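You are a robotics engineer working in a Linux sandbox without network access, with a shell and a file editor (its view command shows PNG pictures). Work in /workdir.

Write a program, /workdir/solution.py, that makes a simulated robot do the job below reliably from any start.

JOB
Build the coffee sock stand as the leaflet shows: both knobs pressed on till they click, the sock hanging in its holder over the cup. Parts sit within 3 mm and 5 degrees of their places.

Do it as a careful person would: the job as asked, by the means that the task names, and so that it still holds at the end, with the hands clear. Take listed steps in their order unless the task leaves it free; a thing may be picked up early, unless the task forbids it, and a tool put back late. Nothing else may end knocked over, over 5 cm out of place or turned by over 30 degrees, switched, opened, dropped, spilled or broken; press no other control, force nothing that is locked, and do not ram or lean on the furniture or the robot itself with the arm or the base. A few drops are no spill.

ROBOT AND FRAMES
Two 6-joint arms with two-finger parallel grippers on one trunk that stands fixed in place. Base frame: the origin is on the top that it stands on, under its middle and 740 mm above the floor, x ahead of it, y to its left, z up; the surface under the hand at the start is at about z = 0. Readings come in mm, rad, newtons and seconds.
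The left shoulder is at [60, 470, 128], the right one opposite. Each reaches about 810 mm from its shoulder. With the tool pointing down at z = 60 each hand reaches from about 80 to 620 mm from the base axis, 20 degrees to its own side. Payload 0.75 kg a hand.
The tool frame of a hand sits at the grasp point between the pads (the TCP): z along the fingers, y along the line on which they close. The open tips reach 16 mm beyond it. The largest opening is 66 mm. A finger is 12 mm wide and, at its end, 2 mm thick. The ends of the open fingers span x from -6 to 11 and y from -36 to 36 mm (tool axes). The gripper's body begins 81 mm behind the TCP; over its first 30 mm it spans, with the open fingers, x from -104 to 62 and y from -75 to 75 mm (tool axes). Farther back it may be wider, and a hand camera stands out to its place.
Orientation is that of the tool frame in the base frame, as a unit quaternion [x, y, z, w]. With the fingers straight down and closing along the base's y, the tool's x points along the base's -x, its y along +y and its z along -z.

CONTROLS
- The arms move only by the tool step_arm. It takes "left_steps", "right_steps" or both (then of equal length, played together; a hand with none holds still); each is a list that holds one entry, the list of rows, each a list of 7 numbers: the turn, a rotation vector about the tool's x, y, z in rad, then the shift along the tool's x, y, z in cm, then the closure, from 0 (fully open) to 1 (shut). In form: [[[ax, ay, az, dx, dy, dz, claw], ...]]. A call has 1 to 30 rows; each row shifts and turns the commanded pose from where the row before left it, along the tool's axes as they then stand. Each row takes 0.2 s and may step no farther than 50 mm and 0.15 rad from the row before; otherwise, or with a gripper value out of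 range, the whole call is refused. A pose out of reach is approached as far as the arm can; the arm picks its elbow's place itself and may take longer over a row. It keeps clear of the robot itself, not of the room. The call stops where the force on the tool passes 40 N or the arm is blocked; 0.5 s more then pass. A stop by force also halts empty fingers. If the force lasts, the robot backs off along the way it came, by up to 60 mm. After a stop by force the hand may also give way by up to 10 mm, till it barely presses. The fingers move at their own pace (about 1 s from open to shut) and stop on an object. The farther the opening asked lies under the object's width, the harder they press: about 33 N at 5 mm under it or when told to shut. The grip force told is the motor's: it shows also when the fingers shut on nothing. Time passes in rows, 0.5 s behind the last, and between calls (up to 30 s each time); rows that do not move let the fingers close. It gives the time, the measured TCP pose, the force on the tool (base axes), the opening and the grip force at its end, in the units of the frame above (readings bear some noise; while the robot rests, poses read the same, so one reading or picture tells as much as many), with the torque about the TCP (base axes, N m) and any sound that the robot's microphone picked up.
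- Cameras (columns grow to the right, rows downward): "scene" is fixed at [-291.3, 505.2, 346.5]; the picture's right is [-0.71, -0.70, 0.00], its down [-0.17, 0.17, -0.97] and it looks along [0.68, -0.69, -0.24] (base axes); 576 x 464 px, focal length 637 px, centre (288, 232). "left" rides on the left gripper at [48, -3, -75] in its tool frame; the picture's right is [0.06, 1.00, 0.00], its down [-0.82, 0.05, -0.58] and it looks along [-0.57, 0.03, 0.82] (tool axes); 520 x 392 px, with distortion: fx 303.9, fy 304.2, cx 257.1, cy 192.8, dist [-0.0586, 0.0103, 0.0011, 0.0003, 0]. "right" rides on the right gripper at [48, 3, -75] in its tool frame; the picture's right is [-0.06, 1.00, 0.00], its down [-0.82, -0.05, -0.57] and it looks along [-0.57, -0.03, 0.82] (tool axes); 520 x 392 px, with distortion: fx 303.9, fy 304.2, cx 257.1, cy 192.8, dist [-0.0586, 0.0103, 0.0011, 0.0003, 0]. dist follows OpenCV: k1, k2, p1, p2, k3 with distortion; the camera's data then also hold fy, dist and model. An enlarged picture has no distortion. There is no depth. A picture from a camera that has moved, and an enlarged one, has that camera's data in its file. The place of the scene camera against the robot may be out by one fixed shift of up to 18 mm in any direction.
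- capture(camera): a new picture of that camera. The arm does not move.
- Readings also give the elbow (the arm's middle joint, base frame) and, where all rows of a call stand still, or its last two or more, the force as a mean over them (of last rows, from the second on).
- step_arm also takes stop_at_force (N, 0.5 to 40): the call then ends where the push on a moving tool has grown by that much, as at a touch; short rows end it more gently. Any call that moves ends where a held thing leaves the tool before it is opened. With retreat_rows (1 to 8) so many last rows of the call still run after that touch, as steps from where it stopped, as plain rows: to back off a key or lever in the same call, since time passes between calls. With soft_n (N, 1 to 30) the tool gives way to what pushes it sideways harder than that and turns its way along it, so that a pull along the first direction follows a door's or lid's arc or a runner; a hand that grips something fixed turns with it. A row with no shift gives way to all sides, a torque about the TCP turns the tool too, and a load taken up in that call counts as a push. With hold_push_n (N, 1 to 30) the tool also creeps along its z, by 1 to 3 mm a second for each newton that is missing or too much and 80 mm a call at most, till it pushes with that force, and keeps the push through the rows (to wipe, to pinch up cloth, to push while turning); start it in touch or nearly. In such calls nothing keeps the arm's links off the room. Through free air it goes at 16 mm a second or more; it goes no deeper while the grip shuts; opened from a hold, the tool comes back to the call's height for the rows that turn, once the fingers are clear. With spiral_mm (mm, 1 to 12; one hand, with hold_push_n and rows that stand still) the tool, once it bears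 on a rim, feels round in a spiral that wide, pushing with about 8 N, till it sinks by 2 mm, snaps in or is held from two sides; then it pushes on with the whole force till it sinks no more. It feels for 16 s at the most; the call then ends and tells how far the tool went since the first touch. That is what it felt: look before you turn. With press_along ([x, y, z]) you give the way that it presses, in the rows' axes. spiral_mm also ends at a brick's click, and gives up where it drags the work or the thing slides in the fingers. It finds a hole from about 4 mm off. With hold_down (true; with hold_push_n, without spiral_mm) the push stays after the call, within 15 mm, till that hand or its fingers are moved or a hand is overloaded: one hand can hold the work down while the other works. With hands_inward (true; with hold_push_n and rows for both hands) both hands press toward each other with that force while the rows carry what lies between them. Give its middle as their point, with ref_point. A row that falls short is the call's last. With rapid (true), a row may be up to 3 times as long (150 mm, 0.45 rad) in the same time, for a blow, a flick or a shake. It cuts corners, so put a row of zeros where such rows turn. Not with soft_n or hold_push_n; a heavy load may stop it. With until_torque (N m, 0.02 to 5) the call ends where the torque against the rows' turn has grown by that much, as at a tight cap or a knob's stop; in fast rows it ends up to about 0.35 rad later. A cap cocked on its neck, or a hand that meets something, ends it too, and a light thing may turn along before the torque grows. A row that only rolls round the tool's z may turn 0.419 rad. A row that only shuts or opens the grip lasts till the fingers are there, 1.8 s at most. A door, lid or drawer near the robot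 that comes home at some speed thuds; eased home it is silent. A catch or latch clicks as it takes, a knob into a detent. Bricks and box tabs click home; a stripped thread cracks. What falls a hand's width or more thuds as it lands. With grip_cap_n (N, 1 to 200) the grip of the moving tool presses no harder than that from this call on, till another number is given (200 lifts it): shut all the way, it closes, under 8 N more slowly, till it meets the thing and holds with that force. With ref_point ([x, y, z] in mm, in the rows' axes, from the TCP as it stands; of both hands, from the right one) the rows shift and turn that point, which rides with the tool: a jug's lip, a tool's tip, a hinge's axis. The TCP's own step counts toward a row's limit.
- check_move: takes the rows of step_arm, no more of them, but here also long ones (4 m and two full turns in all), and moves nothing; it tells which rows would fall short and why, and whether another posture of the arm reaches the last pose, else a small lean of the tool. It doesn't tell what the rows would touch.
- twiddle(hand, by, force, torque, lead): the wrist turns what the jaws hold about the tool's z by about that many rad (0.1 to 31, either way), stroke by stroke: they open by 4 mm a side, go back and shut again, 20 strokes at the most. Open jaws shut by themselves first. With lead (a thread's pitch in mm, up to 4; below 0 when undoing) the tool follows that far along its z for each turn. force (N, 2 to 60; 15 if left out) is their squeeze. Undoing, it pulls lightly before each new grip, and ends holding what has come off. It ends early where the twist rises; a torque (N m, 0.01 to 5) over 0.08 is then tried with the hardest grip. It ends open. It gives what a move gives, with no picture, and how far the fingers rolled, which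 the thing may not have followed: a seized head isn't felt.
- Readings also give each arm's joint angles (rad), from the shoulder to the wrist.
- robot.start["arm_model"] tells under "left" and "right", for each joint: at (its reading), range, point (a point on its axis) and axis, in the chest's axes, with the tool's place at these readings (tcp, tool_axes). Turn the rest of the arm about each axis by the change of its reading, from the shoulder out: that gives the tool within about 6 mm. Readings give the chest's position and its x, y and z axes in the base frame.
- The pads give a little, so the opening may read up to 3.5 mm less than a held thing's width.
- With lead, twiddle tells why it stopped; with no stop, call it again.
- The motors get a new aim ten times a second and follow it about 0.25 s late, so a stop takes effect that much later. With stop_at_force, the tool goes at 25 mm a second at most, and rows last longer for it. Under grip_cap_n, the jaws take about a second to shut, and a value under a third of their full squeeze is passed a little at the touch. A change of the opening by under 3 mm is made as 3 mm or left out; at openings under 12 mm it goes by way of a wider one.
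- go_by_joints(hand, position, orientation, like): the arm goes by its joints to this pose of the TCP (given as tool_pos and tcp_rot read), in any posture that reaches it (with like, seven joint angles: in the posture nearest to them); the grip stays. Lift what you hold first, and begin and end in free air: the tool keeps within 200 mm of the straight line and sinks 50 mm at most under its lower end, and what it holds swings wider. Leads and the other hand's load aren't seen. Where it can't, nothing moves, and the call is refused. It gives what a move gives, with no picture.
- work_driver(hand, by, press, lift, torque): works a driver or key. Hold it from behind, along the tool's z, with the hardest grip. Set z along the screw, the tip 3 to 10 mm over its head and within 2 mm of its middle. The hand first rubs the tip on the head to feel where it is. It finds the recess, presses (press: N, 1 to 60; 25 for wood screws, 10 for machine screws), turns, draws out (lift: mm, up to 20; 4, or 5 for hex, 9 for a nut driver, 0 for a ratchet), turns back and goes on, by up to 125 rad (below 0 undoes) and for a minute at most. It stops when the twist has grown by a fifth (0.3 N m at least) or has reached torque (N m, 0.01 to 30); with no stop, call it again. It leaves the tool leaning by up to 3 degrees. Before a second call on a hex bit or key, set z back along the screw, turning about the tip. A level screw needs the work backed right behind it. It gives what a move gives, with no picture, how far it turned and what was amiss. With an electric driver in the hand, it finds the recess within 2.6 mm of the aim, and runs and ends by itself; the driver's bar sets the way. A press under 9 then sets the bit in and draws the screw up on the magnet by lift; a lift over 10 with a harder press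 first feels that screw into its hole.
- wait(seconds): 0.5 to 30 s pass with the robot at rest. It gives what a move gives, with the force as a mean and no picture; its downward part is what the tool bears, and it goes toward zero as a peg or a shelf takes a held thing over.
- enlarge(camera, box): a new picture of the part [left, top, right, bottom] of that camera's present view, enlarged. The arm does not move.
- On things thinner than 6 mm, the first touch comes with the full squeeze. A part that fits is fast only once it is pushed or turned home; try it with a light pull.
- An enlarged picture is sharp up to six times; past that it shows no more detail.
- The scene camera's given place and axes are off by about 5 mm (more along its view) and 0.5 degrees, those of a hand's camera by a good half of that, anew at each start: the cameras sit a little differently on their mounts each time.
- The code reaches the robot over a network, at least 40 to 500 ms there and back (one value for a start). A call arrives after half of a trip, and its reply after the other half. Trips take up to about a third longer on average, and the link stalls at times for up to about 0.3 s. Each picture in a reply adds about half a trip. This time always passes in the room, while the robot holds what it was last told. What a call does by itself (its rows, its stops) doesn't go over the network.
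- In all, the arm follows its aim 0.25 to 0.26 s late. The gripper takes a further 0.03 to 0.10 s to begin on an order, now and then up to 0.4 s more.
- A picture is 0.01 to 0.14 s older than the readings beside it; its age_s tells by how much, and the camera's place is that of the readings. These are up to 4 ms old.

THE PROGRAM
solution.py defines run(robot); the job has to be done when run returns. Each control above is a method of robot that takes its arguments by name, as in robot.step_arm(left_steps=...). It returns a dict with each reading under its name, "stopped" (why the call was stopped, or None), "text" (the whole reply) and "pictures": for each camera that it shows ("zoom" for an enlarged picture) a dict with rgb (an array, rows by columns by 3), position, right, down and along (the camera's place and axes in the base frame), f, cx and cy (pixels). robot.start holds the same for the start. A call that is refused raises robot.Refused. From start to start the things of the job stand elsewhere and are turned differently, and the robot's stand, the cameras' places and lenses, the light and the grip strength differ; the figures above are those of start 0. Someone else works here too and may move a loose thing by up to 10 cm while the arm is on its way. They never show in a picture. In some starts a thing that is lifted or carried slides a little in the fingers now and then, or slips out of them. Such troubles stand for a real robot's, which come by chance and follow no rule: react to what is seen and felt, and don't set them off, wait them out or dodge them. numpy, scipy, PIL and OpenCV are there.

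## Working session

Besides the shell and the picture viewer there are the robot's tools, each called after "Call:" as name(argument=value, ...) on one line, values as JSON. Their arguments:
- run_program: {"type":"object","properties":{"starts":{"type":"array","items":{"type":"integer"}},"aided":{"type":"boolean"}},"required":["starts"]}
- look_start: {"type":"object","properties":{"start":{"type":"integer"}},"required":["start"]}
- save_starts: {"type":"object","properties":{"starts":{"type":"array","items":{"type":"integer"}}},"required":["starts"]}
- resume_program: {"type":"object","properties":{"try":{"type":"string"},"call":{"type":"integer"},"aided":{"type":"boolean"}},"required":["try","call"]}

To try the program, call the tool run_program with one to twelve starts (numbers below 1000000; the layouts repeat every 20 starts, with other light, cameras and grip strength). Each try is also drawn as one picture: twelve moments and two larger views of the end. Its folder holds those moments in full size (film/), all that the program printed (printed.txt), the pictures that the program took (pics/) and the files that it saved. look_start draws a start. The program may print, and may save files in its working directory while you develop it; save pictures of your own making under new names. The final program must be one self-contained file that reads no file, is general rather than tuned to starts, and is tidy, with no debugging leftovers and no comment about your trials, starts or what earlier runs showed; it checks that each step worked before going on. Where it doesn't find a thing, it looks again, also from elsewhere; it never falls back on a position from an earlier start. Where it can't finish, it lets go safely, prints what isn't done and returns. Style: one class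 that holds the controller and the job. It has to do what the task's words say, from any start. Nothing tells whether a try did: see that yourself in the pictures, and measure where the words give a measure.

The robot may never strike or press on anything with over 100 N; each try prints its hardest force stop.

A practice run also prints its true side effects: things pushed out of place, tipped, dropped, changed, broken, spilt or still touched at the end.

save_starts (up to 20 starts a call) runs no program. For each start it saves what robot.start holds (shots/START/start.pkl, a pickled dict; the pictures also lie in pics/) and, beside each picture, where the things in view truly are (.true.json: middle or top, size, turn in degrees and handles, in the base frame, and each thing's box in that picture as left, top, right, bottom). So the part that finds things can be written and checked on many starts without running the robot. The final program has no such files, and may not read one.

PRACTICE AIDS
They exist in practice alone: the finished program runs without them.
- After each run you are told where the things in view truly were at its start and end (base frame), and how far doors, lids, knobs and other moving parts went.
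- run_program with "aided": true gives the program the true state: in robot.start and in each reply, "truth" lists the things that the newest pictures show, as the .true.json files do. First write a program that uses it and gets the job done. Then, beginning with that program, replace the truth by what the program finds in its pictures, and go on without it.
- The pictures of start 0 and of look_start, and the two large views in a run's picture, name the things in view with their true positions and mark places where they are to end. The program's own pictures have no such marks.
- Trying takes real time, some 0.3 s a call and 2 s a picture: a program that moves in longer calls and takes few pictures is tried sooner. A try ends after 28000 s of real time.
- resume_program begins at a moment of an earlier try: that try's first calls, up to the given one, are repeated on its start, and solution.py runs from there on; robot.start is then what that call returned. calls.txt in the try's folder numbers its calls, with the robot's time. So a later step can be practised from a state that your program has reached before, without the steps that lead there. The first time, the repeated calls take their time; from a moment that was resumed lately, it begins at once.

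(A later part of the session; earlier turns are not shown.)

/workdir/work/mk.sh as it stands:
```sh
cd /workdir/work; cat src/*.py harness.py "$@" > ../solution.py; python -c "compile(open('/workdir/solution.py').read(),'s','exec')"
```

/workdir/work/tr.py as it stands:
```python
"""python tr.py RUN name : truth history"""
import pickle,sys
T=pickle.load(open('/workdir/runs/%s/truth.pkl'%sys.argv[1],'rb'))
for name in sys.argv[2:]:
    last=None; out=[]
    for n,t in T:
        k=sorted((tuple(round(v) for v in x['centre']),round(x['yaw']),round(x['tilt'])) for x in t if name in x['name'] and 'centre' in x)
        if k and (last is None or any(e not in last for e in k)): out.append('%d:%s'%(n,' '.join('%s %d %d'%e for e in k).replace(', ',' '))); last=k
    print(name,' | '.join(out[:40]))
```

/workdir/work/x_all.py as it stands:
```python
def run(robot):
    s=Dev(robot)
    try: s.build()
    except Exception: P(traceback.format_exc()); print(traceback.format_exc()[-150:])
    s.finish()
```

```bash
cd /workdir/work; sh mk.sh x_all.py; cat harness.py
```

```text
# ======================= development harness =======================
import sys, pickle, time, traceback, json
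np.set_printoptions(precision=1,suppress=True,linewidth=220)
LOG=open('log.txt','w',buffering=1)
def P(*a): print(*a,file=LOG)
def truth_poses(things):
    out={}
    for t in things or []:
        if 'size' not in t: continue
        c=np.array(t['centre'],float); n=t['name']; y=t['yaw']
        if n=='sock stand base': out['base']=pose(c-[0,0,18],yaw=y)
        if n=='turned post': out.setdefault('posts',[]).append(pose(c-[0,0,91],yaw=y))
        if n=='post knob': out.setdefault('knobs',[]).append(pose(c-[0,0,13.8],yaw=y))
        if n=='sock holder': out['holder']=pose(c-[0,0,6],yaw=y)
        if n=='little enamel cup': out['cup']=pose(c-[0,0,29]-18.5*direction(y),yaw=y)
        if n=='coffee sock': out['sock']=pose(c+[0,0,39]-33.5*direction(y),yaw=y)
        if n=='post board': out['pboard']=pose(c*[1,1,0],yaw=y)
        if n=='sock board': out['sboard']=pose(c*[1,1,0],yaw=y)
    return out
def fmt(T): return '(%.1f %.1f %.1f) y%.1f t%.1f'%(*T[:3,3],yaw_of(T),tilt_of(T))
class Spy:
    def __init__(s,robot): s.r=robot; s.start=robot.start; s.n=0; s.all=[]; s.truth=robot.start.get('truth')
    def __getattr__(s,name):
        if name=='Refused': return s.r.Refused
        def call(**kw):
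            r=getattr(s.r,name)(**kw); s.n+=1
            if r.get('truth'): s.truth=r['truth']; s.all.append((s.n,r['truth']))
            return r
        return call
class Dev(StandBuilder):
    keep=True
    def __init__(s,robot): s.kept=[]; s.sent=[]; super().__init__(Spy(robot))
    def measure(s,arm,thing,pictures,*a,**k):
        t=time.time(); before=s.where(thing); d=s.doubt(arm,thing); ok=super().measure(arm,thing,pictures,*a,**k); f=s.fit
        tr=[ (x['centre'],x['yaw'],x['tilt']) for x in s.robot.truth or [] if thing.name.split()[0] in x['name'] and 'size' in x and 'board' not in x['name'] and np.linalg.norm(np.array(x['centre'][:2])-s.where(thing)[:2,3])<45 and (thing.name.split()[0]!='post' or 'knob' not in x['name']) and (thing.name!='sock' or 'coffee' in x['name'])]
        off=getattr(f,'off',np.zeros(6))
        P('#%d %s %s %s s%.2f n%d sl%.0f su%.0f'%(s.robot.n,arm.name[0].upper(),thing.name,'ok' if ok else 'FAIL',f.support,f.count,d.slack,getattr(f,'surprise',-1)),np.degrees(off[:3]),off[3:],'->',fmt(s.where(thing)),*['T(%d %d %d %d %d)'%(*c,y,tl) for c,y,tl in tr])
        ims=[]
        for v in f.views:
            im=np.ascontiguousarray(v.rgb[:,:,::-1].clip(0,255).astype('uint8')); i=0
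            for e in getattr(f,'found',[]):
                n=len(e.pixels)
                if e.view is v:
                    for p,g in zip(e.pixels,f.good[i:i+n]): cv2.circle(im,tuple((p*16).astype(int)),10,(0,255,0) if g else (255,0,255),-1,cv2.LINE_AA,4)
                i+=n
            ims.append(im)
        cv2.imwrite('m%03d_%s_%s.jpg'%(s.robot.n,arm.name[0],thing.name.replace(' ','')),np.hstack(ims))
        if s.keep: s.kept.append(dict(read={a.name:a.read for a in s.arms},n=s.robot.n,arm=arm.name,name=thing.name,pics=pictures,cam=f.views[0].frame,before=before,fit=f.pose,after=s.where(thing),ok=ok,support=f.support,tool={a.name:s.tool(a) for a in s.arms},width={a.name:a.width for a in s.arms},held=bool(thing.arm)))
        return ok
    def update(s,slopes,miss,noise):
        su=miss@np.linalg.solve(slopes@s.cover@slopes.T+noise,miss)
        if len(miss)==6: s.fit.surprise,s.fit.off=su,miss
        else: P('LAY su%.0f'%su,np.degrees(miss[:2]),'%.1f'%miss[2])
        return super().update(slopes,miss,noise)
    def send(s,arm,aims,**o):
        try: super().send(arm,aims,**o)
        finally:
            r=s.reply; s.sent.append((arm.name,arm.aim.copy(),arm.read.copy(),arm.force.copy(),r[arm.name+'_wrist_torque'],chain(arm,arm.read)))
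            if not getattr(s,'told',0) and 'click' in r['text']: s.told=1; P(r['text'])
            extra=[(k,v) for k,v in r.items() if not k.startswith(('left','right','chest','time','truth','pictures','text','stopped'))]
            P('  #%d t%.0f %s %d %s'%(s.robot.n,r['time_s'],arm.name[0],len(aims),'<'.join([f.name for f in traceback.extract_stack()[::-1] if f.name not in('send','steer')][:1])),s.tool(arm)[:3,3],'lag',((arm.aim-arm.read)*1000).round().astype(int),'F',arm.force.round().astype(int),'w',arm.width,extra or '',o or '','STOP '+str(r['stopped']) if r['stopped'] else '')
    def spot(s,arm,thing,picture,*a):
        t=time.time(); s.views=getattr(s,'views',[])
        if not any(v['pic'] is picture for v in s.views):
            s.views.append(dict(pic=picture,arm=arm.name,n=s.robot.n,cam=s.tool(arm)@arm.mount,tool={a.name:s.tool(a) for a in s.arms},width={a.name:a.width for a in s.arms})); cv2.imwrite('v%03d.png'%s.robot.n,picture['rgb'][:,:,::-1])
        thing.score=0; super().spot(arm,thing,picture,*a); P('SPOT',thing.name,thing.found,'score %.2f %.1fs'%(thing.score,time.time()-t))
    def misfit(s,thing,seat):
        m=super().misfit(thing,seat); off=carry(s.where(thing),seat.keys)-carry(s.place(seat),seat.keys)
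        P('MISFIT',thing.name,{k:round(float(v),1) for k,v in vars(m).items()},off.ravel()); return m
    def plan(s,thing,*a,**k):
        t=time.time(); p=super().plan(thing,*a,**k)
        if traceback.extract_stack()[-2].name=='stop_over': return p
        if p.cost<np.inf:
            d=lambda T:'az %.0f dip %.0f'%(heading(T[:3,2]),np.degrees(np.arcsin(-T[2,2])))
            P('PLAN',thing.name,p.arm.name,'cost %.1f'%p.cost,d(a[0]@p.hold),arm_angles(p.arm,a[0]@p.hold),d(p.goal@p.hold),arm_angles(p.arm,p.goal@p.hold),'%.1fs'%(time.time()-t))
        else: P('PLAN',thing.name,'none','%.1fs'%(time.time()-t))
        return p
    def attempt(s,step,*a):
        n=sum(bool(t.seat) for t in s.things)
        if step.__name__=='recover':
            try: step()
            except (RuntimeError,s.robot.Refused) as e: P('TROUBLE in recover',e)
            return
        if step.__name__ not in('park','stand_back'): s.save('%d'%s.robot.n,n)
        def wrapped(*a):
            try: step(*a)
            except (RuntimeError,s.robot.Refused):
                P('TROUBLE',traceback.format_exc().strip().split('\n')[-1].replace('RuntimeError: ','').replace('; the commanded pose is now the measured one',''),'>'.join([f.name for f in traceback.extract_tb(sys.exc_info()[2])][1:])); raise
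        return super().attempt(wrapped,*a)
    def save(s,tag,n):
        d={k:v for k,v in vars(s).items() if k not in('robot','kept','sent','fit','reply','views')}
        pickle.dump(d,open('state_%s.pkl'%tag,'wb')); P('=== SAVED',n,'call',s.robot.n)
    def state(s):
        for a in s.arms: P(a.name,'offset',np.degrees(a.offset),'wob',np.degrees(a.wobble),'sh',a.shoulder,'mount',a.mount[:3,3])
        for t in s.things: P('   ',t.name,fmt(s.where(t)))
    def finish(s):
        super().finish(); s.state()
        pickle.dump(s.robot.all,open('truth.pkl','wb')); P('DONE' if s.steps and all(t.seat for t,_ in s.steps) else 'NOT DONE')
        pickle.dump(s.sent,open('sent.pkl','wb')); pickle.dump(getattr(s,'views',[]),open('views.pkl','wb'))
        if s.keep: pickle.dump(s.kept,open('kept.pkl','wb'))
```

Call:
run_program(starts=[116,119,126,129,130,110,113,114,117,118,125,131], aided=true)

```text
start 116: the program ran to its end; ended at 1064 s after 595 calls; force stops 0; side effects: none; picture: runs/031_start116/film.png
truly, at the start (base frame, mm): sock stand base middle [290.0, -53.0, 18.0], turned 51.0 degrees; turned post middle [400.0, 245.0, 121.0], turned -90.0 degrees; turned post middle [400.0, 170.0, 121.0], turned -90.0 degrees; sock holder middle [295.0, -300.0, 26.0], turned -90.0 degrees; coffee sock middle [410.0, -289.0, 71.0], turned -90.0 degrees; little enamel cup middle [295.0, 146.0, 39.0], turned -90.0 degrees; post knob middle [275.0, 255.0, 24.0], turned -90.0 degrees; post knob middle [355.0, 177.0, 24.0], turned 121.0 degrees; post board middle [340.0, 190.0, 15.0], turned -90.0 degrees; sock board middle [350.0, -300.0, 55.0], turned -90.0 degrees; sock stand leaflet middle [630.0, 12.0, 133.0], turned -90.0 degrees
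truly, at the end (base frame, mm): sock stand base middle [243.0, -58.0, 18.0], turned 19.0 degrees; turned post middle [172.0, -82.0, 121.0], turned -149.0 degrees; turned post middle [314.0, -34.0, 121.0], turned -163.0 degrees; sock holder middle [242.0, -58.0, 211.0], turned 19.0 degrees; coffee sock middle [266.0, -83.0, 178.0], turned -46.0 degrees; little enamel cup middle [256.0, -71.0, 59.0], turned -45.0 degrees; post knob middle [172.0, -82.0, 231.0], turned 6.0 degrees; post knob middle [314.0, -34.0, 231.0], turned 23.0 degrees; sock board middle [350.0, -300.0, 55.0], turned -90.0 degrees; post board middle [340.0, 190.0, 15.0], turned -90.0 degrees
The stand is built.

start 119: the program ran to its end; ended at 1096 s after 667 calls; force stops 0; side effects: none; picture: runs/031_start119/film.png
truly, at the start (base frame, mm): sock stand base middle [308.0, -14.0, 18.0], turned 4.0 degrees; turned post middle [357.0, 284.0, 121.0], turned -90.0 degrees; turned post middle [357.0, 209.0, 121.0], turned -90.0 degrees; sock holder middle [246.0, -282.0, 26.0], turned -69.0 degrees; coffee sock middle [349.0, -230.0, 71.0], turned -69.0 degrees; little enamel cup middle [287.0, 182.0, 39.0], turned -109.0 degrees; post knob middle [233.0, 295.0, 24.0], turned -90.0 degrees; post knob middle [291.0, 294.0, 24.0], turned -90.0 degrees; post board middle [297.0, 229.0, 15.0], turned -90.0 degrees; sock board middle [297.0, -262.0, 55.0], turned -69.0 degrees; sock stand leaflet middle [584.0, 51.0, 133.0], turned -85.0 degrees
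truly, at the end (base frame, mm): sock stand base middle [234.0, -25.0, 18.0], turned 20.0 degrees; turned post middle [164.0, -50.0, 121.0], turned -148.0 degrees; turned post middle [305.0, 0.0, 121.0], turned -143.0 degrees; sock holder middle [234.0, -25.0, 211.0], turned 20.0 degrees; coffee sock middle [260.0, -49.0, 178.0], turned -45.0 degrees; little enamel cup middle [247.0, -39.0, 59.0], turned -45.0 degrees; post knob middle [305.0, 0.0, 231.0], turned 157.0 degrees; post knob middle [164.0, -50.0, 231.0], turned -10.0 degrees; sock board middle [297.0, -262.0, 55.0], turned -69.0 degrees; post board middle [297.0, 229.0, 15.0], turned -90.0 degrees
Mishap: the base is no longer where it was
The stand is built.

start 126: the program ran to its end; ended at 1147 s after 846 calls; force stops 0; side effects: none; picture: runs/031_start126/film.png
truly, at the start (base frame, mm): sock stand base middle [277.0, -52.0, 18.0], turned -38.0 degrees; turned post middle [358.0, 238.0, 121.0], turned -90.0 degrees; turned post middle [358.0, 163.0, 121.0], turned -90.0 degrees; sock holder middle [255.0, -304.0, 26.0], turned -87.0 degrees; coffee sock middle [370.0, -286.0, 71.0], turned -87.0 degrees; little enamel cup middle [253.0, 139.0, 39.0], turned -90.0 degrees; post knob middle [232.0, 230.0, 24.0], turned 113.0 degrees; post knob middle [313.0, 189.0, 24.0], turned -106.0 degrees; post board middle [298.0, 183.0, 15.0], turned -90.0 degrees; sock board middle [310.0, -301.0, 55.0], turned -87.0 degrees; sock stand leaflet middle [630.0, -16.0, 133.0], turned -78.0 degrees; brown mailer middle [300.0, -50.0, -106.0], turned -90.0 degrees; board middle [300.0, 420.0, -103.0], turned -90.0 degrees
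truly, at the end (base frame, mm): sock stand base middle [239.0, -60.0, 18.0], turned 17.0 degrees; turned post middle [168.0, -82.0, 121.0], turned -127.0 degrees; turned post middle [311.0, -38.0, 121.0], turned -137.0 degrees; sock holder middle [239.0, -60.0, 211.0], turned 17.0 degrees; coffee sock middle [263.0, -85.0, 178.0], turned -46.0 degrees; little enamel cup middle [252.0, -73.0, 59.0], turned -49.0 degrees; post knob middle [168.0, -82.0, 231.0], turned -26.0 degrees; post knob middle [311.0, -38.0, 231.0], turned -175.0 degrees; sock board middle [310.0, -301.0, 55.0], turned -87.0 degrees; post board middle [297.0, 183.0, 15.0], turned -90.0 degrees
Mishap: the right hand has met something
Mishap: the right hand has met something
The stand is built.

start 129: the program ran to its end; ended at 779 s after 552 calls; force stops 0; side effects: none; picture: runs/031_start129/film.png
truly, at the start (base frame, mm): sock stand base middle [315.0, -45.0, 18.0], turned 137.0 degrees; turned post middle [400.0, 245.0, 121.0], turned -90.0 degrees; turned post middle [400.0, 170.0, 121.0], turned -90.0 degrees; sock holder middle [306.0, -313.0, 26.0], turned -80.0 degrees; coffee sock middle [417.0, -281.0, 71.0], turned -80.0 degrees; little enamel cup middle [295.0, 146.0, 39.0], turned -90.0 degrees; post knob middle [354.0, 144.0, 24.0], turned -4.0 degrees; post knob middle [305.0, 250.0, 24.0], turned 105.0 degrees; post board middle [340.0, 190.0, 15.0], turned -90.0 degrees; sock board middle [360.0, -303.0, 55.0], turned -80.0 degrees; sock stand leaflet middle [645.0, -43.0, 133.0], turned -81.0 degrees
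truly, at the end (base frame, mm): sock stand base middle [235.0, -73.0, 18.0], turned -163.0 degrees; turned post middle [43.0, -98.0, 24.0], turned -74.0 degrees; turned post middle [307.0, -51.0, 121.0], turned -165.0 degrees; sock holder middle [304.0, -314.0, 26.0], turned -79.0 degrees; coffee sock middle [417.0, -281.0, 71.0], turned -80.0 degrees; little enamel cup middle [248.0, -86.0, 59.0], turned -46.0 degrees; post knob middle [354.0, 144.0, 24.0], turned -4.0 degrees; post knob middle [305.0, 250.0, 24.0], turned 105.0 degrees; sock board middle [360.0, -303.0, 55.0], turned -80.0 degrees; post board middle [340.0, 190.0, 15.0], turned -90.0 degrees
Mishap: the place for the holder is not seen
n other.seat.on)
                                                               ^^^^^^^^^^^^^
AttributeError: 'NoneType' object has no attribute 'on'

Not done: holder, sock, post, knob, knob not in place.

start 130: the program ran to its end; ended at 868 s after 583 calls; force stops 0; side effects: none; picture: runs/031_start130/film.png
truly, at the start (base frame, mm): sock stand base middle [273.0, -11.0, 18.0], turned -29.0 degrees; turned post middle [350.0, 295.0, 121.0], turned -90.0 degrees; turned post middle [350.0, 220.0, 121.0], turned -90.0 degrees; sock holder middle [221.0, -289.0, 26.0], turned -87.0 degrees; coffee sock middle [351.0, -297.0, 68.0], turned 78.0 degrees; little enamel cup middle [245.0, 196.0, 39.0], turned -90.0 degrees; post knob middle [235.0, 277.0, 24.0], turned -77.0 degrees; post knob middle [283.0, 305.0, 24.0], turned -90.0 degrees; post board middle [290.0, 240.0, 15.0], turned -90.0 degrees; sock board middle [276.0, -286.0, 55.0], turned -87.0 degrees; sock stand leaflet middle [607.0, 101.0, 133.0], turned -91.0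 degrees
truly, at the end (base frame, mm): sock stand base middle [243.0, -23.0, 18.0], turned 17.0 degrees; turned post middle [172.0, -45.0, 121.0], turned -134.0 degrees; turned post middle [315.0, -2.0, 121.0], turned -146.0 degrees; sock holder middle [243.0, -23.0, 211.0], turned 17.0 degrees; coffee sock middle [265.0, -48.0, 178.0], turned -47.0 degrees; little enamel cup middle [256.0, -37.0, 59.0], turned -48.0 degrees; post knob middle [171.0, -45.0, 231.0], turned 122.0 degrees; post knob middle [315.0, -2.0, 231.0], turned 9.0 degrees; sock board middle [274.0, -286.0, 55.0], turned -87.0 degrees; post board middle [290.0, 240.0, 15.0], turned -90.0 degrees
The stand is built.

start 110: the program ran to its end; ended at 1092 s after 666 calls; force stops 0; side effects: none; picture: runs/031_start110/film.png
truly, at the start (base frame, mm): sock stand base middle [273.0, -11.0, 18.0], turned -29.0 degrees; turned post middle [350.0, 295.0, 121.0], turned -90.0 degrees; turned post middle [350.0, 220.0, 121.0], turned -90.0 degrees; sock holder middle [221.0, -289.0, 26.0], turned -87.0 degrees; coffee sock middle [351.0, -297.0, 68.0], turned 78.0 degrees; little enamel cup middle [245.0, 196.0, 39.0], turned -90.0 degrees; post knob middle [235.0, 277.0, 24.0], turned -77.0 degrees; post knob middle [283.0, 305.0, 24.0], turned -90.0 degrees; post board middle [290.0, 240.0, 15.0], turned -90.0 degrees; sock board middle [276.0, -286.0, 55.0], turned -87.0 degrees; sock stand leaflet middle [607.0, 101.0, 133.0], turned -91.0 degrees
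truly, at the end (base frame, mm): sock stand base middle [241.0, -22.0, 18.0], turned 17.0 degrees; turned post middle [169.0, -44.0, 121.0], turned -152.0 degrees; turned post middle [313.0, 0.0, 121.0], turned -146.0 degrees; sock holder middle [241.0, -22.0, 211.0], turned 17.0 degrees; coffee sock middle [264.0, -46.0, 178.0], turned -45.0 degrees; little enamel cup middle [254.0, -35.0, 59.0], turned -48.0 degrees; post knob middle [169.0, -44.0, 231.0], turned 132.0 degrees; post knob middle [313.0, 0.0, 231.0], turned 30.0 degrees; sock board middle [273.0, -286.0, 55.0], turned -87.0 degrees; post board middle [290.0, 240.0, 15.0], turned -90.0 degrees
Mishap: the knob is no longer where it was
The stand is built.

start 113: the program ran to its end; ended at 976 s after 684 calls; force stops 0; side effects: none; picture: runs/031_start113/film.png
truly, at the start (base frame, mm): sock stand base middle [290.0, 69.0, 18.0], turned 162.0 degrees; turned post middle [292.0, 332.0, 121.0], turned -91.0 degrees; turned post middle [291.0, 257.0, 121.0], turned -91.0 degrees; sock holder middle [184.0, -218.0, 26.0], turned -80.0 degrees; coffee sock middle [295.0, -186.0, 71.0], turned -80.0 degrees; little enamel cup middle [186.0, 235.0, 39.0], turned -91.0 degrees; post knob middle [217.0, 312.0, 24.0], turned 74.0 degrees; post knob middle [246.0, 264.0, 24.0], turned -16.0 degrees; post board middle [232.0, 278.0, 15.0], turned -91.0 degrees; sock stand leaflet middle [554.0, 174.0, 133.0], turned -94.0 degrees; sock board middle [238.0, -209.0, 55.0], turned -80.0 degrees
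truly, at the end (base frame, mm): sock stand base middle [234.0, 39.0, 18.0], turned -163.0 degrees; turned post middle [162.0, 18.0, 121.0], turned -118.0 degrees; turned post middle [306.0, 61.0, 121.0], turned -145.0 degrees; sock holder middle [234.0, 40.0, 211.0], turned 17.0 degrees; coffee sock middle [257.0, 13.0, 178.0], turned -49.0 degrees; little enamel cup middle [248.0, 25.0, 59.0], turned -48.0 degrees; post knob middle [306.0, 61.0, 231.0], turned 35.0 degrees; post knob middle [162.0, 18.0, 231.0], turned -56.0 degrees; post board middle [232.0, 278.0, 15.0], turned -91.0 degrees; sock board middle [238.0, -209.0, 55.0], turned -80.0 degrees; sock stand leaflet middle [554.0, 174.0, 133.0], turned -94.0 degrees
truly, parts that move: brown mailer lid turns from 90 (shut) to 0 (open) degrees: -0 at the start, -0 to -0 on the way, -0 at the end; brown mailer left lid wing turns from 90 (shut) to 0 (open) degrees: 0 at the start, 0 to 0 on the way, 0 at the end
Mishap: the left arm was stopped: stopped in row 6 (left hand): the held thing left the tool; the commanded pose is now the measured one
The stand is built.

start 114: the program ran to its end; ended at 1010 s after 705 calls; force stops 0; side effects: none; picture: runs/031_start114/film.png
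truly, at the start (base frame, mm): sock stand base middle [337.0, -99.0, 18.0], turned 142.0 degrees; turned post middle [354.0, 182.0, 121.0], turned -94.0 degrees; turned post middle [350.0, 107.0, 121.0], turned -94.0 degrees; sock holder middle [252.0, -343.0, 26.0], turned -91.0 degrees; coffee sock middle [368.0, -334.0, 71.0], turned -91.0 degrees; little enamel cup middle [274.0, 113.0, 39.0], turned -125.0 degrees; post knob middle [230.0, 200.0, 24.0], turned -94.0 degrees; post knob middle [288.0, 196.0, 24.0], turned -94.0 degrees; post board middle [291.0, 131.0, 15.0], turned -94.0 degrees; sock board middle [307.0, -344.0, 55.0], turned -91.0 degrees; sock stand leaflet middle [635.0, 0.0, 133.0], turned -79.0 degrees
truly, at the end (base frame, mm): sock stand base middle [235.0, -102.0, 18.0], turned -161.0 degrees; turned post middle [164.0, -127.0, 121.0], turned -130.0 degrees; turned post middle [305.0, -77.0, 121.0], turned -157.0 degrees; sock holder middle [235.0, -102.0, 211.0], turned 19.0 degrees; coffee sock middle [259.0, -127.0, 178.0], turned -45.0 degrees; little enamel cup middle [249.0, -113.0, 59.0], turned -45.0 degrees; post knob middle [164.0, -127.0, 231.0], turned 0.0 degrees; post knob middle [305.0, -77.0, 231.0], turned 109.0 degrees; sock board middle [307.0, -344.0, 55.0], turned -91.0 degrees; post board middle [291.0, 131.0, 15.0], turned -94.0 degrees
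Mishap: the base is no longer where it was
solution.py:1931: RuntimeWarning: invalid value encountered in arcsin
  d=lambda T:'az %.0f dip %.0f'%(heading(T[:3,2]),np.degrees(np.arcsin(-T[2,2])))
The stand is built.

start 117: the program ran to its end; ended at 596 s after 434 calls; force stops 0; side effects: none; picture: runs/031_start117/film.png
truly, at the start (base frame, mm): sock stand base middle [355.0, -28.0, 18.0], turned -167.0 degrees; turned post middle [408.0, 230.0, 121.0], turned -98.0 degrees; turned post middle [398.0, 156.0, 121.0], turned -98.0 degrees; sock holder middle [286.0, -290.0, 26.0], turned -95.0 degrees; coffee sock middle [402.0, -289.0, 71.0], turned -95.0 degrees; little enamel cup middle [300.0, 143.0, 39.0], turned 76.0 degrees; post knob middle [286.0, 257.0, 24.0], turned -98.0 degrees; post knob middle [343.0, 249.0, 24.0], turned -98.0 degrees; post board middle [342.0, 184.0, 15.0], turned -98.0 degrees; sock board middle [341.0, -295.0, 55.0], turned -95.0 degrees; sock stand leaflet middle [674.0, -76.0, 133.0], turned -99.0 degrees
truly, at the end (base frame, mm): sock stand base middle [232.0, -53.0, 18.0], turned -162.0 degrees; turned post middle [160.0, -76.0, 121.0], turned -150.0 degrees; turned post middle [265.0, 78.0, 34.0], turned -163.0 degrees; sock holder middle [290.0, -295.0, 26.0], turned -101.0 degrees; coffee sock middle [405.0, -288.0, 71.0], turned -95.0 degrees; little enamel cup middle [244.0, -65.0, 59.0], turned -48.0 degrees; post knob middle [285.0, 257.0, 24.0], turned -98.0 degrees; post knob middle [343.0, 249.0, 24.0], turned -98.0 degrees; sock board middle [344.0, -295.0, 55.0], turned -95.0 degrees; post board middle [341.0, 184.0, 15.0], turned -98.0 degrees
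Mishap: the place for the holder is not seen
n other.seat.on)
                                                               ^^^^^^^^^^^^^
AttributeError: 'NoneType' object has no attribute 'on'

Not done: holder, sock, post, knob, knob not in place.

start 118: the program ran to its end; ended at 1005 s after 602 calls; force stops 0; side effects: none; picture: runs/031_start118/film.png
truly, at the start (base frame, mm): sock stand base middle [219.0, 1.0, 18.0], turned -99.0 degrees; turned post middle [300.0, 295.0, 121.0], turned -90.0 degrees; turned post middle [300.0, 220.0, 121.0], turned -90.0 degrees; sock holder middle [201.0, -262.0, 26.0], turned -83.0 degrees; coffee sock middle [314.0, -236.0, 71.0], turned -83.0 degrees; little enamel cup middle [195.0, 196.0, 39.0], turned -90.0 degrees; post knob middle [202.0, 297.0, 24.0], turned 35.0 degrees; post knob middle [255.0, 203.0, 24.0], turned 47.0 degrees; post board middle [240.0, 240.0, 15.0], turned -90.0 degrees; sock board middle [256.0, -255.0, 55.0], turned -83.0 degrees; sock stand leaflet middle [551.0, 88.0, 133.0], turned -94.0 degrees
truly, at the end (base frame, mm): sock stand base middle [228.0, -4.0, 18.0], turned -159.0 degrees; turned post middle [158.0, -30.0, 121.0], turned -130.0 degrees; turned post middle [298.0, 23.0, 121.0], turned -162.0 degrees; sock holder middle [228.0, -3.0, 211.0], turned 21.0 degrees; coffee sock middle [252.0, -26.0, 178.0], turned -43.0 degrees; little enamel cup middle [239.0, -15.0, 59.0], turned -42.0 degrees; post knob middle [158.0, -30.0, 231.0], turned -127.0 degrees; post knob middle [298.0, 23.0, 231.0], turned -65.0 degrees; sock board middle [256.0, -255.0, 55.0], turned -83.0 degrees; post board middle [240.0, 240.0, 15.0], turned -90.0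 degrees
Mishap: the right arm was stopped: stopped in row 24 (right hand): the held thing left the tool; the commanded pose is now the measured one
The stand is built.

start 125: the program ran to its end; ended at 963 s after 641 calls; force stops 0; side effects: none; picture: runs/031_start125/film.png
truly, at the start (base frame, mm): sock stand base middle [339.0, -23.0, 18.0], turned -171.0 degrees; turned post middle [400.0, 245.0, 121.0], turned -90.0 degrees; turned post middle [400.0, 170.0, 121.0], turned -90.0 degrees; sock holder middle [297.0, -302.0, 26.0], turned -89.0 degrees; coffee sock middle [412.0, -289.0, 71.0], turned -89.0 degrees; little enamel cup middle [295.0, 146.0, 39.0], turned -90.0 degrees; post knob middle [275.0, 255.0, 24.0], turned -90.0 degrees; post knob middle [328.0, 241.0, 24.0], turned 39.0 degrees; post board middle [340.0, 190.0, 15.0], turned -90.0 degrees; sock board middle [352.0, -301.0, 55.0], turned -89.0 degrees; sock stand leaflet middle [636.0, -95.0, 133.0], turned -95.0 degrees
truly, at the end (base frame, mm): sock stand base middle [236.0, -52.0, 18.0], turned -159.0 degrees; turned post middle [166.0, -79.0, 121.0], turned -146.0 degrees; turned post middle [306.0, -25.0, 121.0], turned -159.0 degrees; sock holder middle [236.0, -52.0, 211.0], turned 21.0 degrees; coffee sock middle [261.0, -76.0, 178.0], turned -44.0 degrees; little enamel cup middle [248.0, -64.0, 59.0], turned -45.0 degrees; post knob middle [166.0, -79.0, 231.0], turned -3.0 degrees; post knob middle [306.0, -25.0, 231.0], turned 133.0 degrees; sock board middle [352.0, -301.0, 55.0], turned -89.0 degrees; post board middle [340.0, 190.0, 15.0], turned -90.0 degrees
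The stand is built.

start 131: the program ran to its end; ended at 1047 s after 679 calls; force stops 0; side effects: none; picture: runs/031_start131/film.png
truly, at the start (base frame, mm): sock stand base middle [269.0, -121.0, 18.0], turned 12.0 degrees; turned post middle [352.0, 182.0, 121.0], turned -89.0 degrees; turned post middle [354.0, 107.0, 121.0], turned -89.0 degrees; sock holder middle [230.0, -351.0, 26.0], turned -91.0 degrees; coffee sock middle [345.0, -341.0, 71.0], turned -91.0 degrees; little enamel cup middle [277.0, 63.0, 39.0], turned -88.0 degrees; post knob middle [227.0, 190.0, 24.0], turned -89.0 degrees; post knob middle [306.0, 163.0, 24.0], turned 32.0 degrees; post board middle [294.0, 126.0, 15.0], turned -89.0 degrees; sock board middle [285.0, -352.0, 55.0], turned -91.0 degrees; sock stand leaflet middle [582.0, -131.0, 133.0], turned -110.0 degrees
truly, at the end (base frame, mm): sock stand base middle [242.0, -112.0, 18.0], turned 19.0 degrees; turned post middle [171.0, -136.0, 121.0], turned -135.0 degrees; turned post middle [313.0, -87.0, 121.0], turned -162.0 degrees; sock holder middle [242.0, -111.0, 211.0], turned 19.0 degrees; coffee sock middle [265.0, -137.0, 178.0], turned -45.0 degrees; little enamel cup middle [255.0, -122.0, 59.0], turned -46.0 degrees; post knob middle [171.0, -136.0, 231.0], turned 130.0 degrees; post knob middle [313.0, -87.0, 231.0], turned -97.0 degrees; sock board middle [285.0, -352.0, 55.0], turned -91.0 degrees; post board middle [293.0, 126.0, 15.0], turned -89.0 degrees
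solution.py:1931: RuntimeWarning: invalid value encountered in arcsin
  d=lambda T:'az %.0f dip %.0f'%(heading(T[:3,2]),np.degrees(np.arcsin(-T[2,2])))
The stand is built.
```

```bash
cd /workdir/work; python ev.py 031; python tr.py 031_start129 "turned post" | tail -30; python tr.py 031_start117 "turned post" | tail -30
```

```text
start110 DONE   cup 1.3/+0/t0 sock 0.9/+3/t0 | sv 6 b:50+31+4 p1:144 p2:63 cup:48 h:64 k1:13+77 k2:76 s:65 end:25
start113 DONE   cup 2.5/+0/t0 sock 2.0/-1/t0 | sv 6 b:59+29+4 p1:60 p2:23+126 cup:55 h:66 k1:87 k2:75 s:70 end:24
start114 DONE   cup 2.1/+1/t0 sock 2.1/+1/t0 | sv 6 b:45+13+39+26+4 p1:63 p2:55 cup:57+78 h:87+14 k1:70 k2:77 s:47 end:24
start116 DONE   cup 0.9/+1/t0 sock 1.5/+0/t0 | sv 6 b:32+35+4 p1:57 p2:68 cup:52 h:97 k1:95 k2:72 s:52 end:25
start117 NOT    cup 1.0/-1/t0 sock 268.1/-48/t0 | sv 6 b:32+31+4 p1:61 p2:60 cup:55+22 h:155+8
start118 DONE   cup 2.1/+2/t1 sock 0.3/+1/t0 | sv 6 b:61+26+31+4 p1:68 p2:62 cup:63 h:68 k1:66 k2:69 s:51 end:27
start119 DONE   cup 1.7/+0/t0 sock 3.0/+0/t0 | sv 6 b:41+28+15+42+5 p1:69 p2:91 cup:52 h:58+14 k1:76 k2:92 s:53 end:25
start125 DONE   cup 0.5/-1/t0 sock 2.0/+0/t0 | sv 6 b:32+33+4 p1:57 p2:51 cup:49+74 h:64 k1:70 k2:121 s:55 end:25
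start126 DONE   cup 1.5/-1/t0 sock 2.0/+2/t0 | sv 6 b:33+24+23+25+34+4 p1:119 p2:87 cup:59 h:189 k1:87 k2:83 s:49 end:24
start129 NOT    cup 0.9/+2/t0 sock 249.0/-32/t0 | sv 6 b:32+33+27+4 p1:141 p2:57 cup:48+16 h:137+40+11
start130 DONE   cup 1.6/+0/t0 sock 1.1/+1/t0 | sv 6 b:51+33+4 p1:51 p2:56 cup:49 h:59 k1:72 k2:120 s:57 end:25
start131 DONE   cup 2.7/+0/t0 sock 1.9/+1/t0 | sv 6 b:36+30+4 p1:73 p2:58 cup:50+101 h:63+14 k1:70 k2:80 s:70 end:24
turned post 1:(400 170 121) -90 0 (400 245 121) -90 0 | 120:(399 170 157) -91 1 (400 245 121) -90 0 | 121:(400 245 121) -90 0 (401 171 165) -89 1 | 124:(309 -51 171) -164 1 (400 245 121) -90 0 | 127:(309 -52 171) -164 1 (400 245 121) -90 0 | 129:(308 -54 156) -164 1 (400 245 121) -90 0 | 135:(309 -54 151) -164 1 (400 245 121) -90 0 | 136:(309 -54 147) -164 0 (400 245 121) -90 0 | 138:(308 -54 147) -163 0 (400 245 121) -90 0 | 139:(308 -54 142) -163 1 (400 245 121) -90 0 | 140:(308 -55 139) -163 1 (400 245 121) -90 0 | 145:(312 -52 163) -163 1 (400 245 121) -90 0 | 150:(307 -53 143) -164 1 (400 245 121) -90 0 | 157:(306 -54 144) -164 0 (400 245 121) -90 0 | 158:(306 -54 144) -165 0 (400 245 121) -90 0 | 159:(307 -54 144) -164 0 (400 245 121) -90 0 | 160:(309 -53 144) -165 0 (400 245 121) -90 0 | 161:(309 -52 143) -165 1 (400 245 121) -90 0 | 162:(307 -53 145) -163 1 (400 245 121) -90 0 | 163:(308 -54 145) -164 0 (400 245 121) -90 0 | 164:(309 -55 146) -164 0 (400 245 121) -90 0 | 165:(307 -53 145) -164 1 (400 245 121) -90 0 | 166:(308 -53 145) -164 0 (400 245 121) -90 0 | 167:(310 -54 145) -164 0 (400 245 121) -90 0 | 168:(308 -53 142) -163 1 (400 245 121) -90 0 | 170:(309 -54 141) -163 1 (400 245 121) -90 0 | 171:(309 -55 139) -163 1 (400 245 121) -90 0 | 174:(310 -56 139) -163 1 (400 245 121) -90 0 | 177:(310 -54 160) -163 1 (400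 245 121) -90 0 | 183:(306 -54 146) -164 1 (400 245 121) -90 0 | 190:(307 -54 146) -165 1 (400 245 121) -90 0 | 191:(306 -54 144) -165 1 (400 245 121) -90 0 | 192:(307 -55 144) -165 1 (400 245 121) -90 0 | 193:(307 -54 144) -165 1 (400 245 121) -90 0 | 195:(308 -54 144) -165 1 (400 245 121) -90 0 | 196:(308 -53 164) -165 1 (400 245 121) -90 0 | 201:(307 -52 144) -164 1 (400 245 121) -90 0 | 209:(308 -54 145) -163 0 (400 245 121) -90 0 | 210:(307 -53 144) -164 0 (400 245 121) -90 0 | 211:(306 -52 143) -164 1 (400 245 121) -90 0
turned post 1:(398 156 121) -98 0 (408 230 121) -98 0 | 88:(399 155 121) -98 0 (408 230 121) -98 0 | 89:(399 156 121) -98 0 (408 230 121) -98 0 | 90:(397 156 156) -97 0 (408 230 121) -98 0 | 91:(401 155 164) -97 2 (408 230 121) -98 0 | 94:(303 -29 172) -139 1 (408 230 121) -98 0 | 95:(304 -29 172) -139 1 (408 230 121) -98 0 | 96:(303 -29 172) -139 1 (408 230 121) -98 0 | 99:(303 -32 157) -140 1 (408 230 121) -98 0 | 105:(303 -32 155) -140 1 (408 230 121) -98 0 | 106:(303 -32 155) -141 1 (408 230 121) -98 0 | 107:(303 -32 152) -141 1 (408 230 121) -98 0 | 108:(302 -30 150) -140 1 (408 230 121) -98 0 | 109:(303 -30 149) -140 0 (408 230 121) -98 0 | 110:(305 -32 150) -139 0 (408 230 121) -98 0 | 111:(304 -30 149) -139 0 (408 230 121) -98 0 | 112:(303 -30 147) -139 1 (408 230 121) -98 0 | 113:(303 -30 146) -139 1 (408 230 121) -98 0 | 114:(304 -31 145) -139 1 (408 230 121) -98 0 | 116:(304 -29 142) -139 1 (408 230 121) -98 0 | 117:(305 -31 142) -139 1 (408 230 121) -98 0 | 119:(304 -31 142) -139 1 (408 230 121) -98 0 | 120:(303 -30 139) -139 1 (408 230 121) -98 0 | 121:(304 -31 135) -138 1 (408 230 121) -98 0 | 122:(304 -31 132) -139 1 (408 230 121) -98 0 | 124:(304 -31 121) -140 1 (408 230 121) -98 0 | 126:(304 -31 121) -140 0 (408 230 121) -98 0 | 127:(303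 -30 121) -140 0 (408 230 121) -98 0 | 148:(303 -30 121) -140 0 (408 230 121) -97 1 | 150:(303 -30 121) -140 0 (405 229 158) -97 0 | 151:(303 -30 121) -140 0 (408 228 164) -97 1 | 154:(161 -77 167) -147 1 (303 -30 121) -140 0 | 159:(158 -78 155) -149 0 (303 -30 121) -140 0 | 160:(158 -77 155) -149 0 (303 -30 121) -140 0 | 165:(158 -77 153) -149 1 (303 -30 121) -140 0 | 166:(160 -77 153) -150 1 (303 -30 121) -140 0 | 167:(160 -77 153) -149 1 (303 -30 121) -140 0 | 168:(160 -78 150) -149 1 (303 -30 121) -140 0 | 169:(160 -78 147) -149 1 (303 -30 121) -140 0 | 170:(160 -78 146) -149 1 (303 -30 121) -140 0
```

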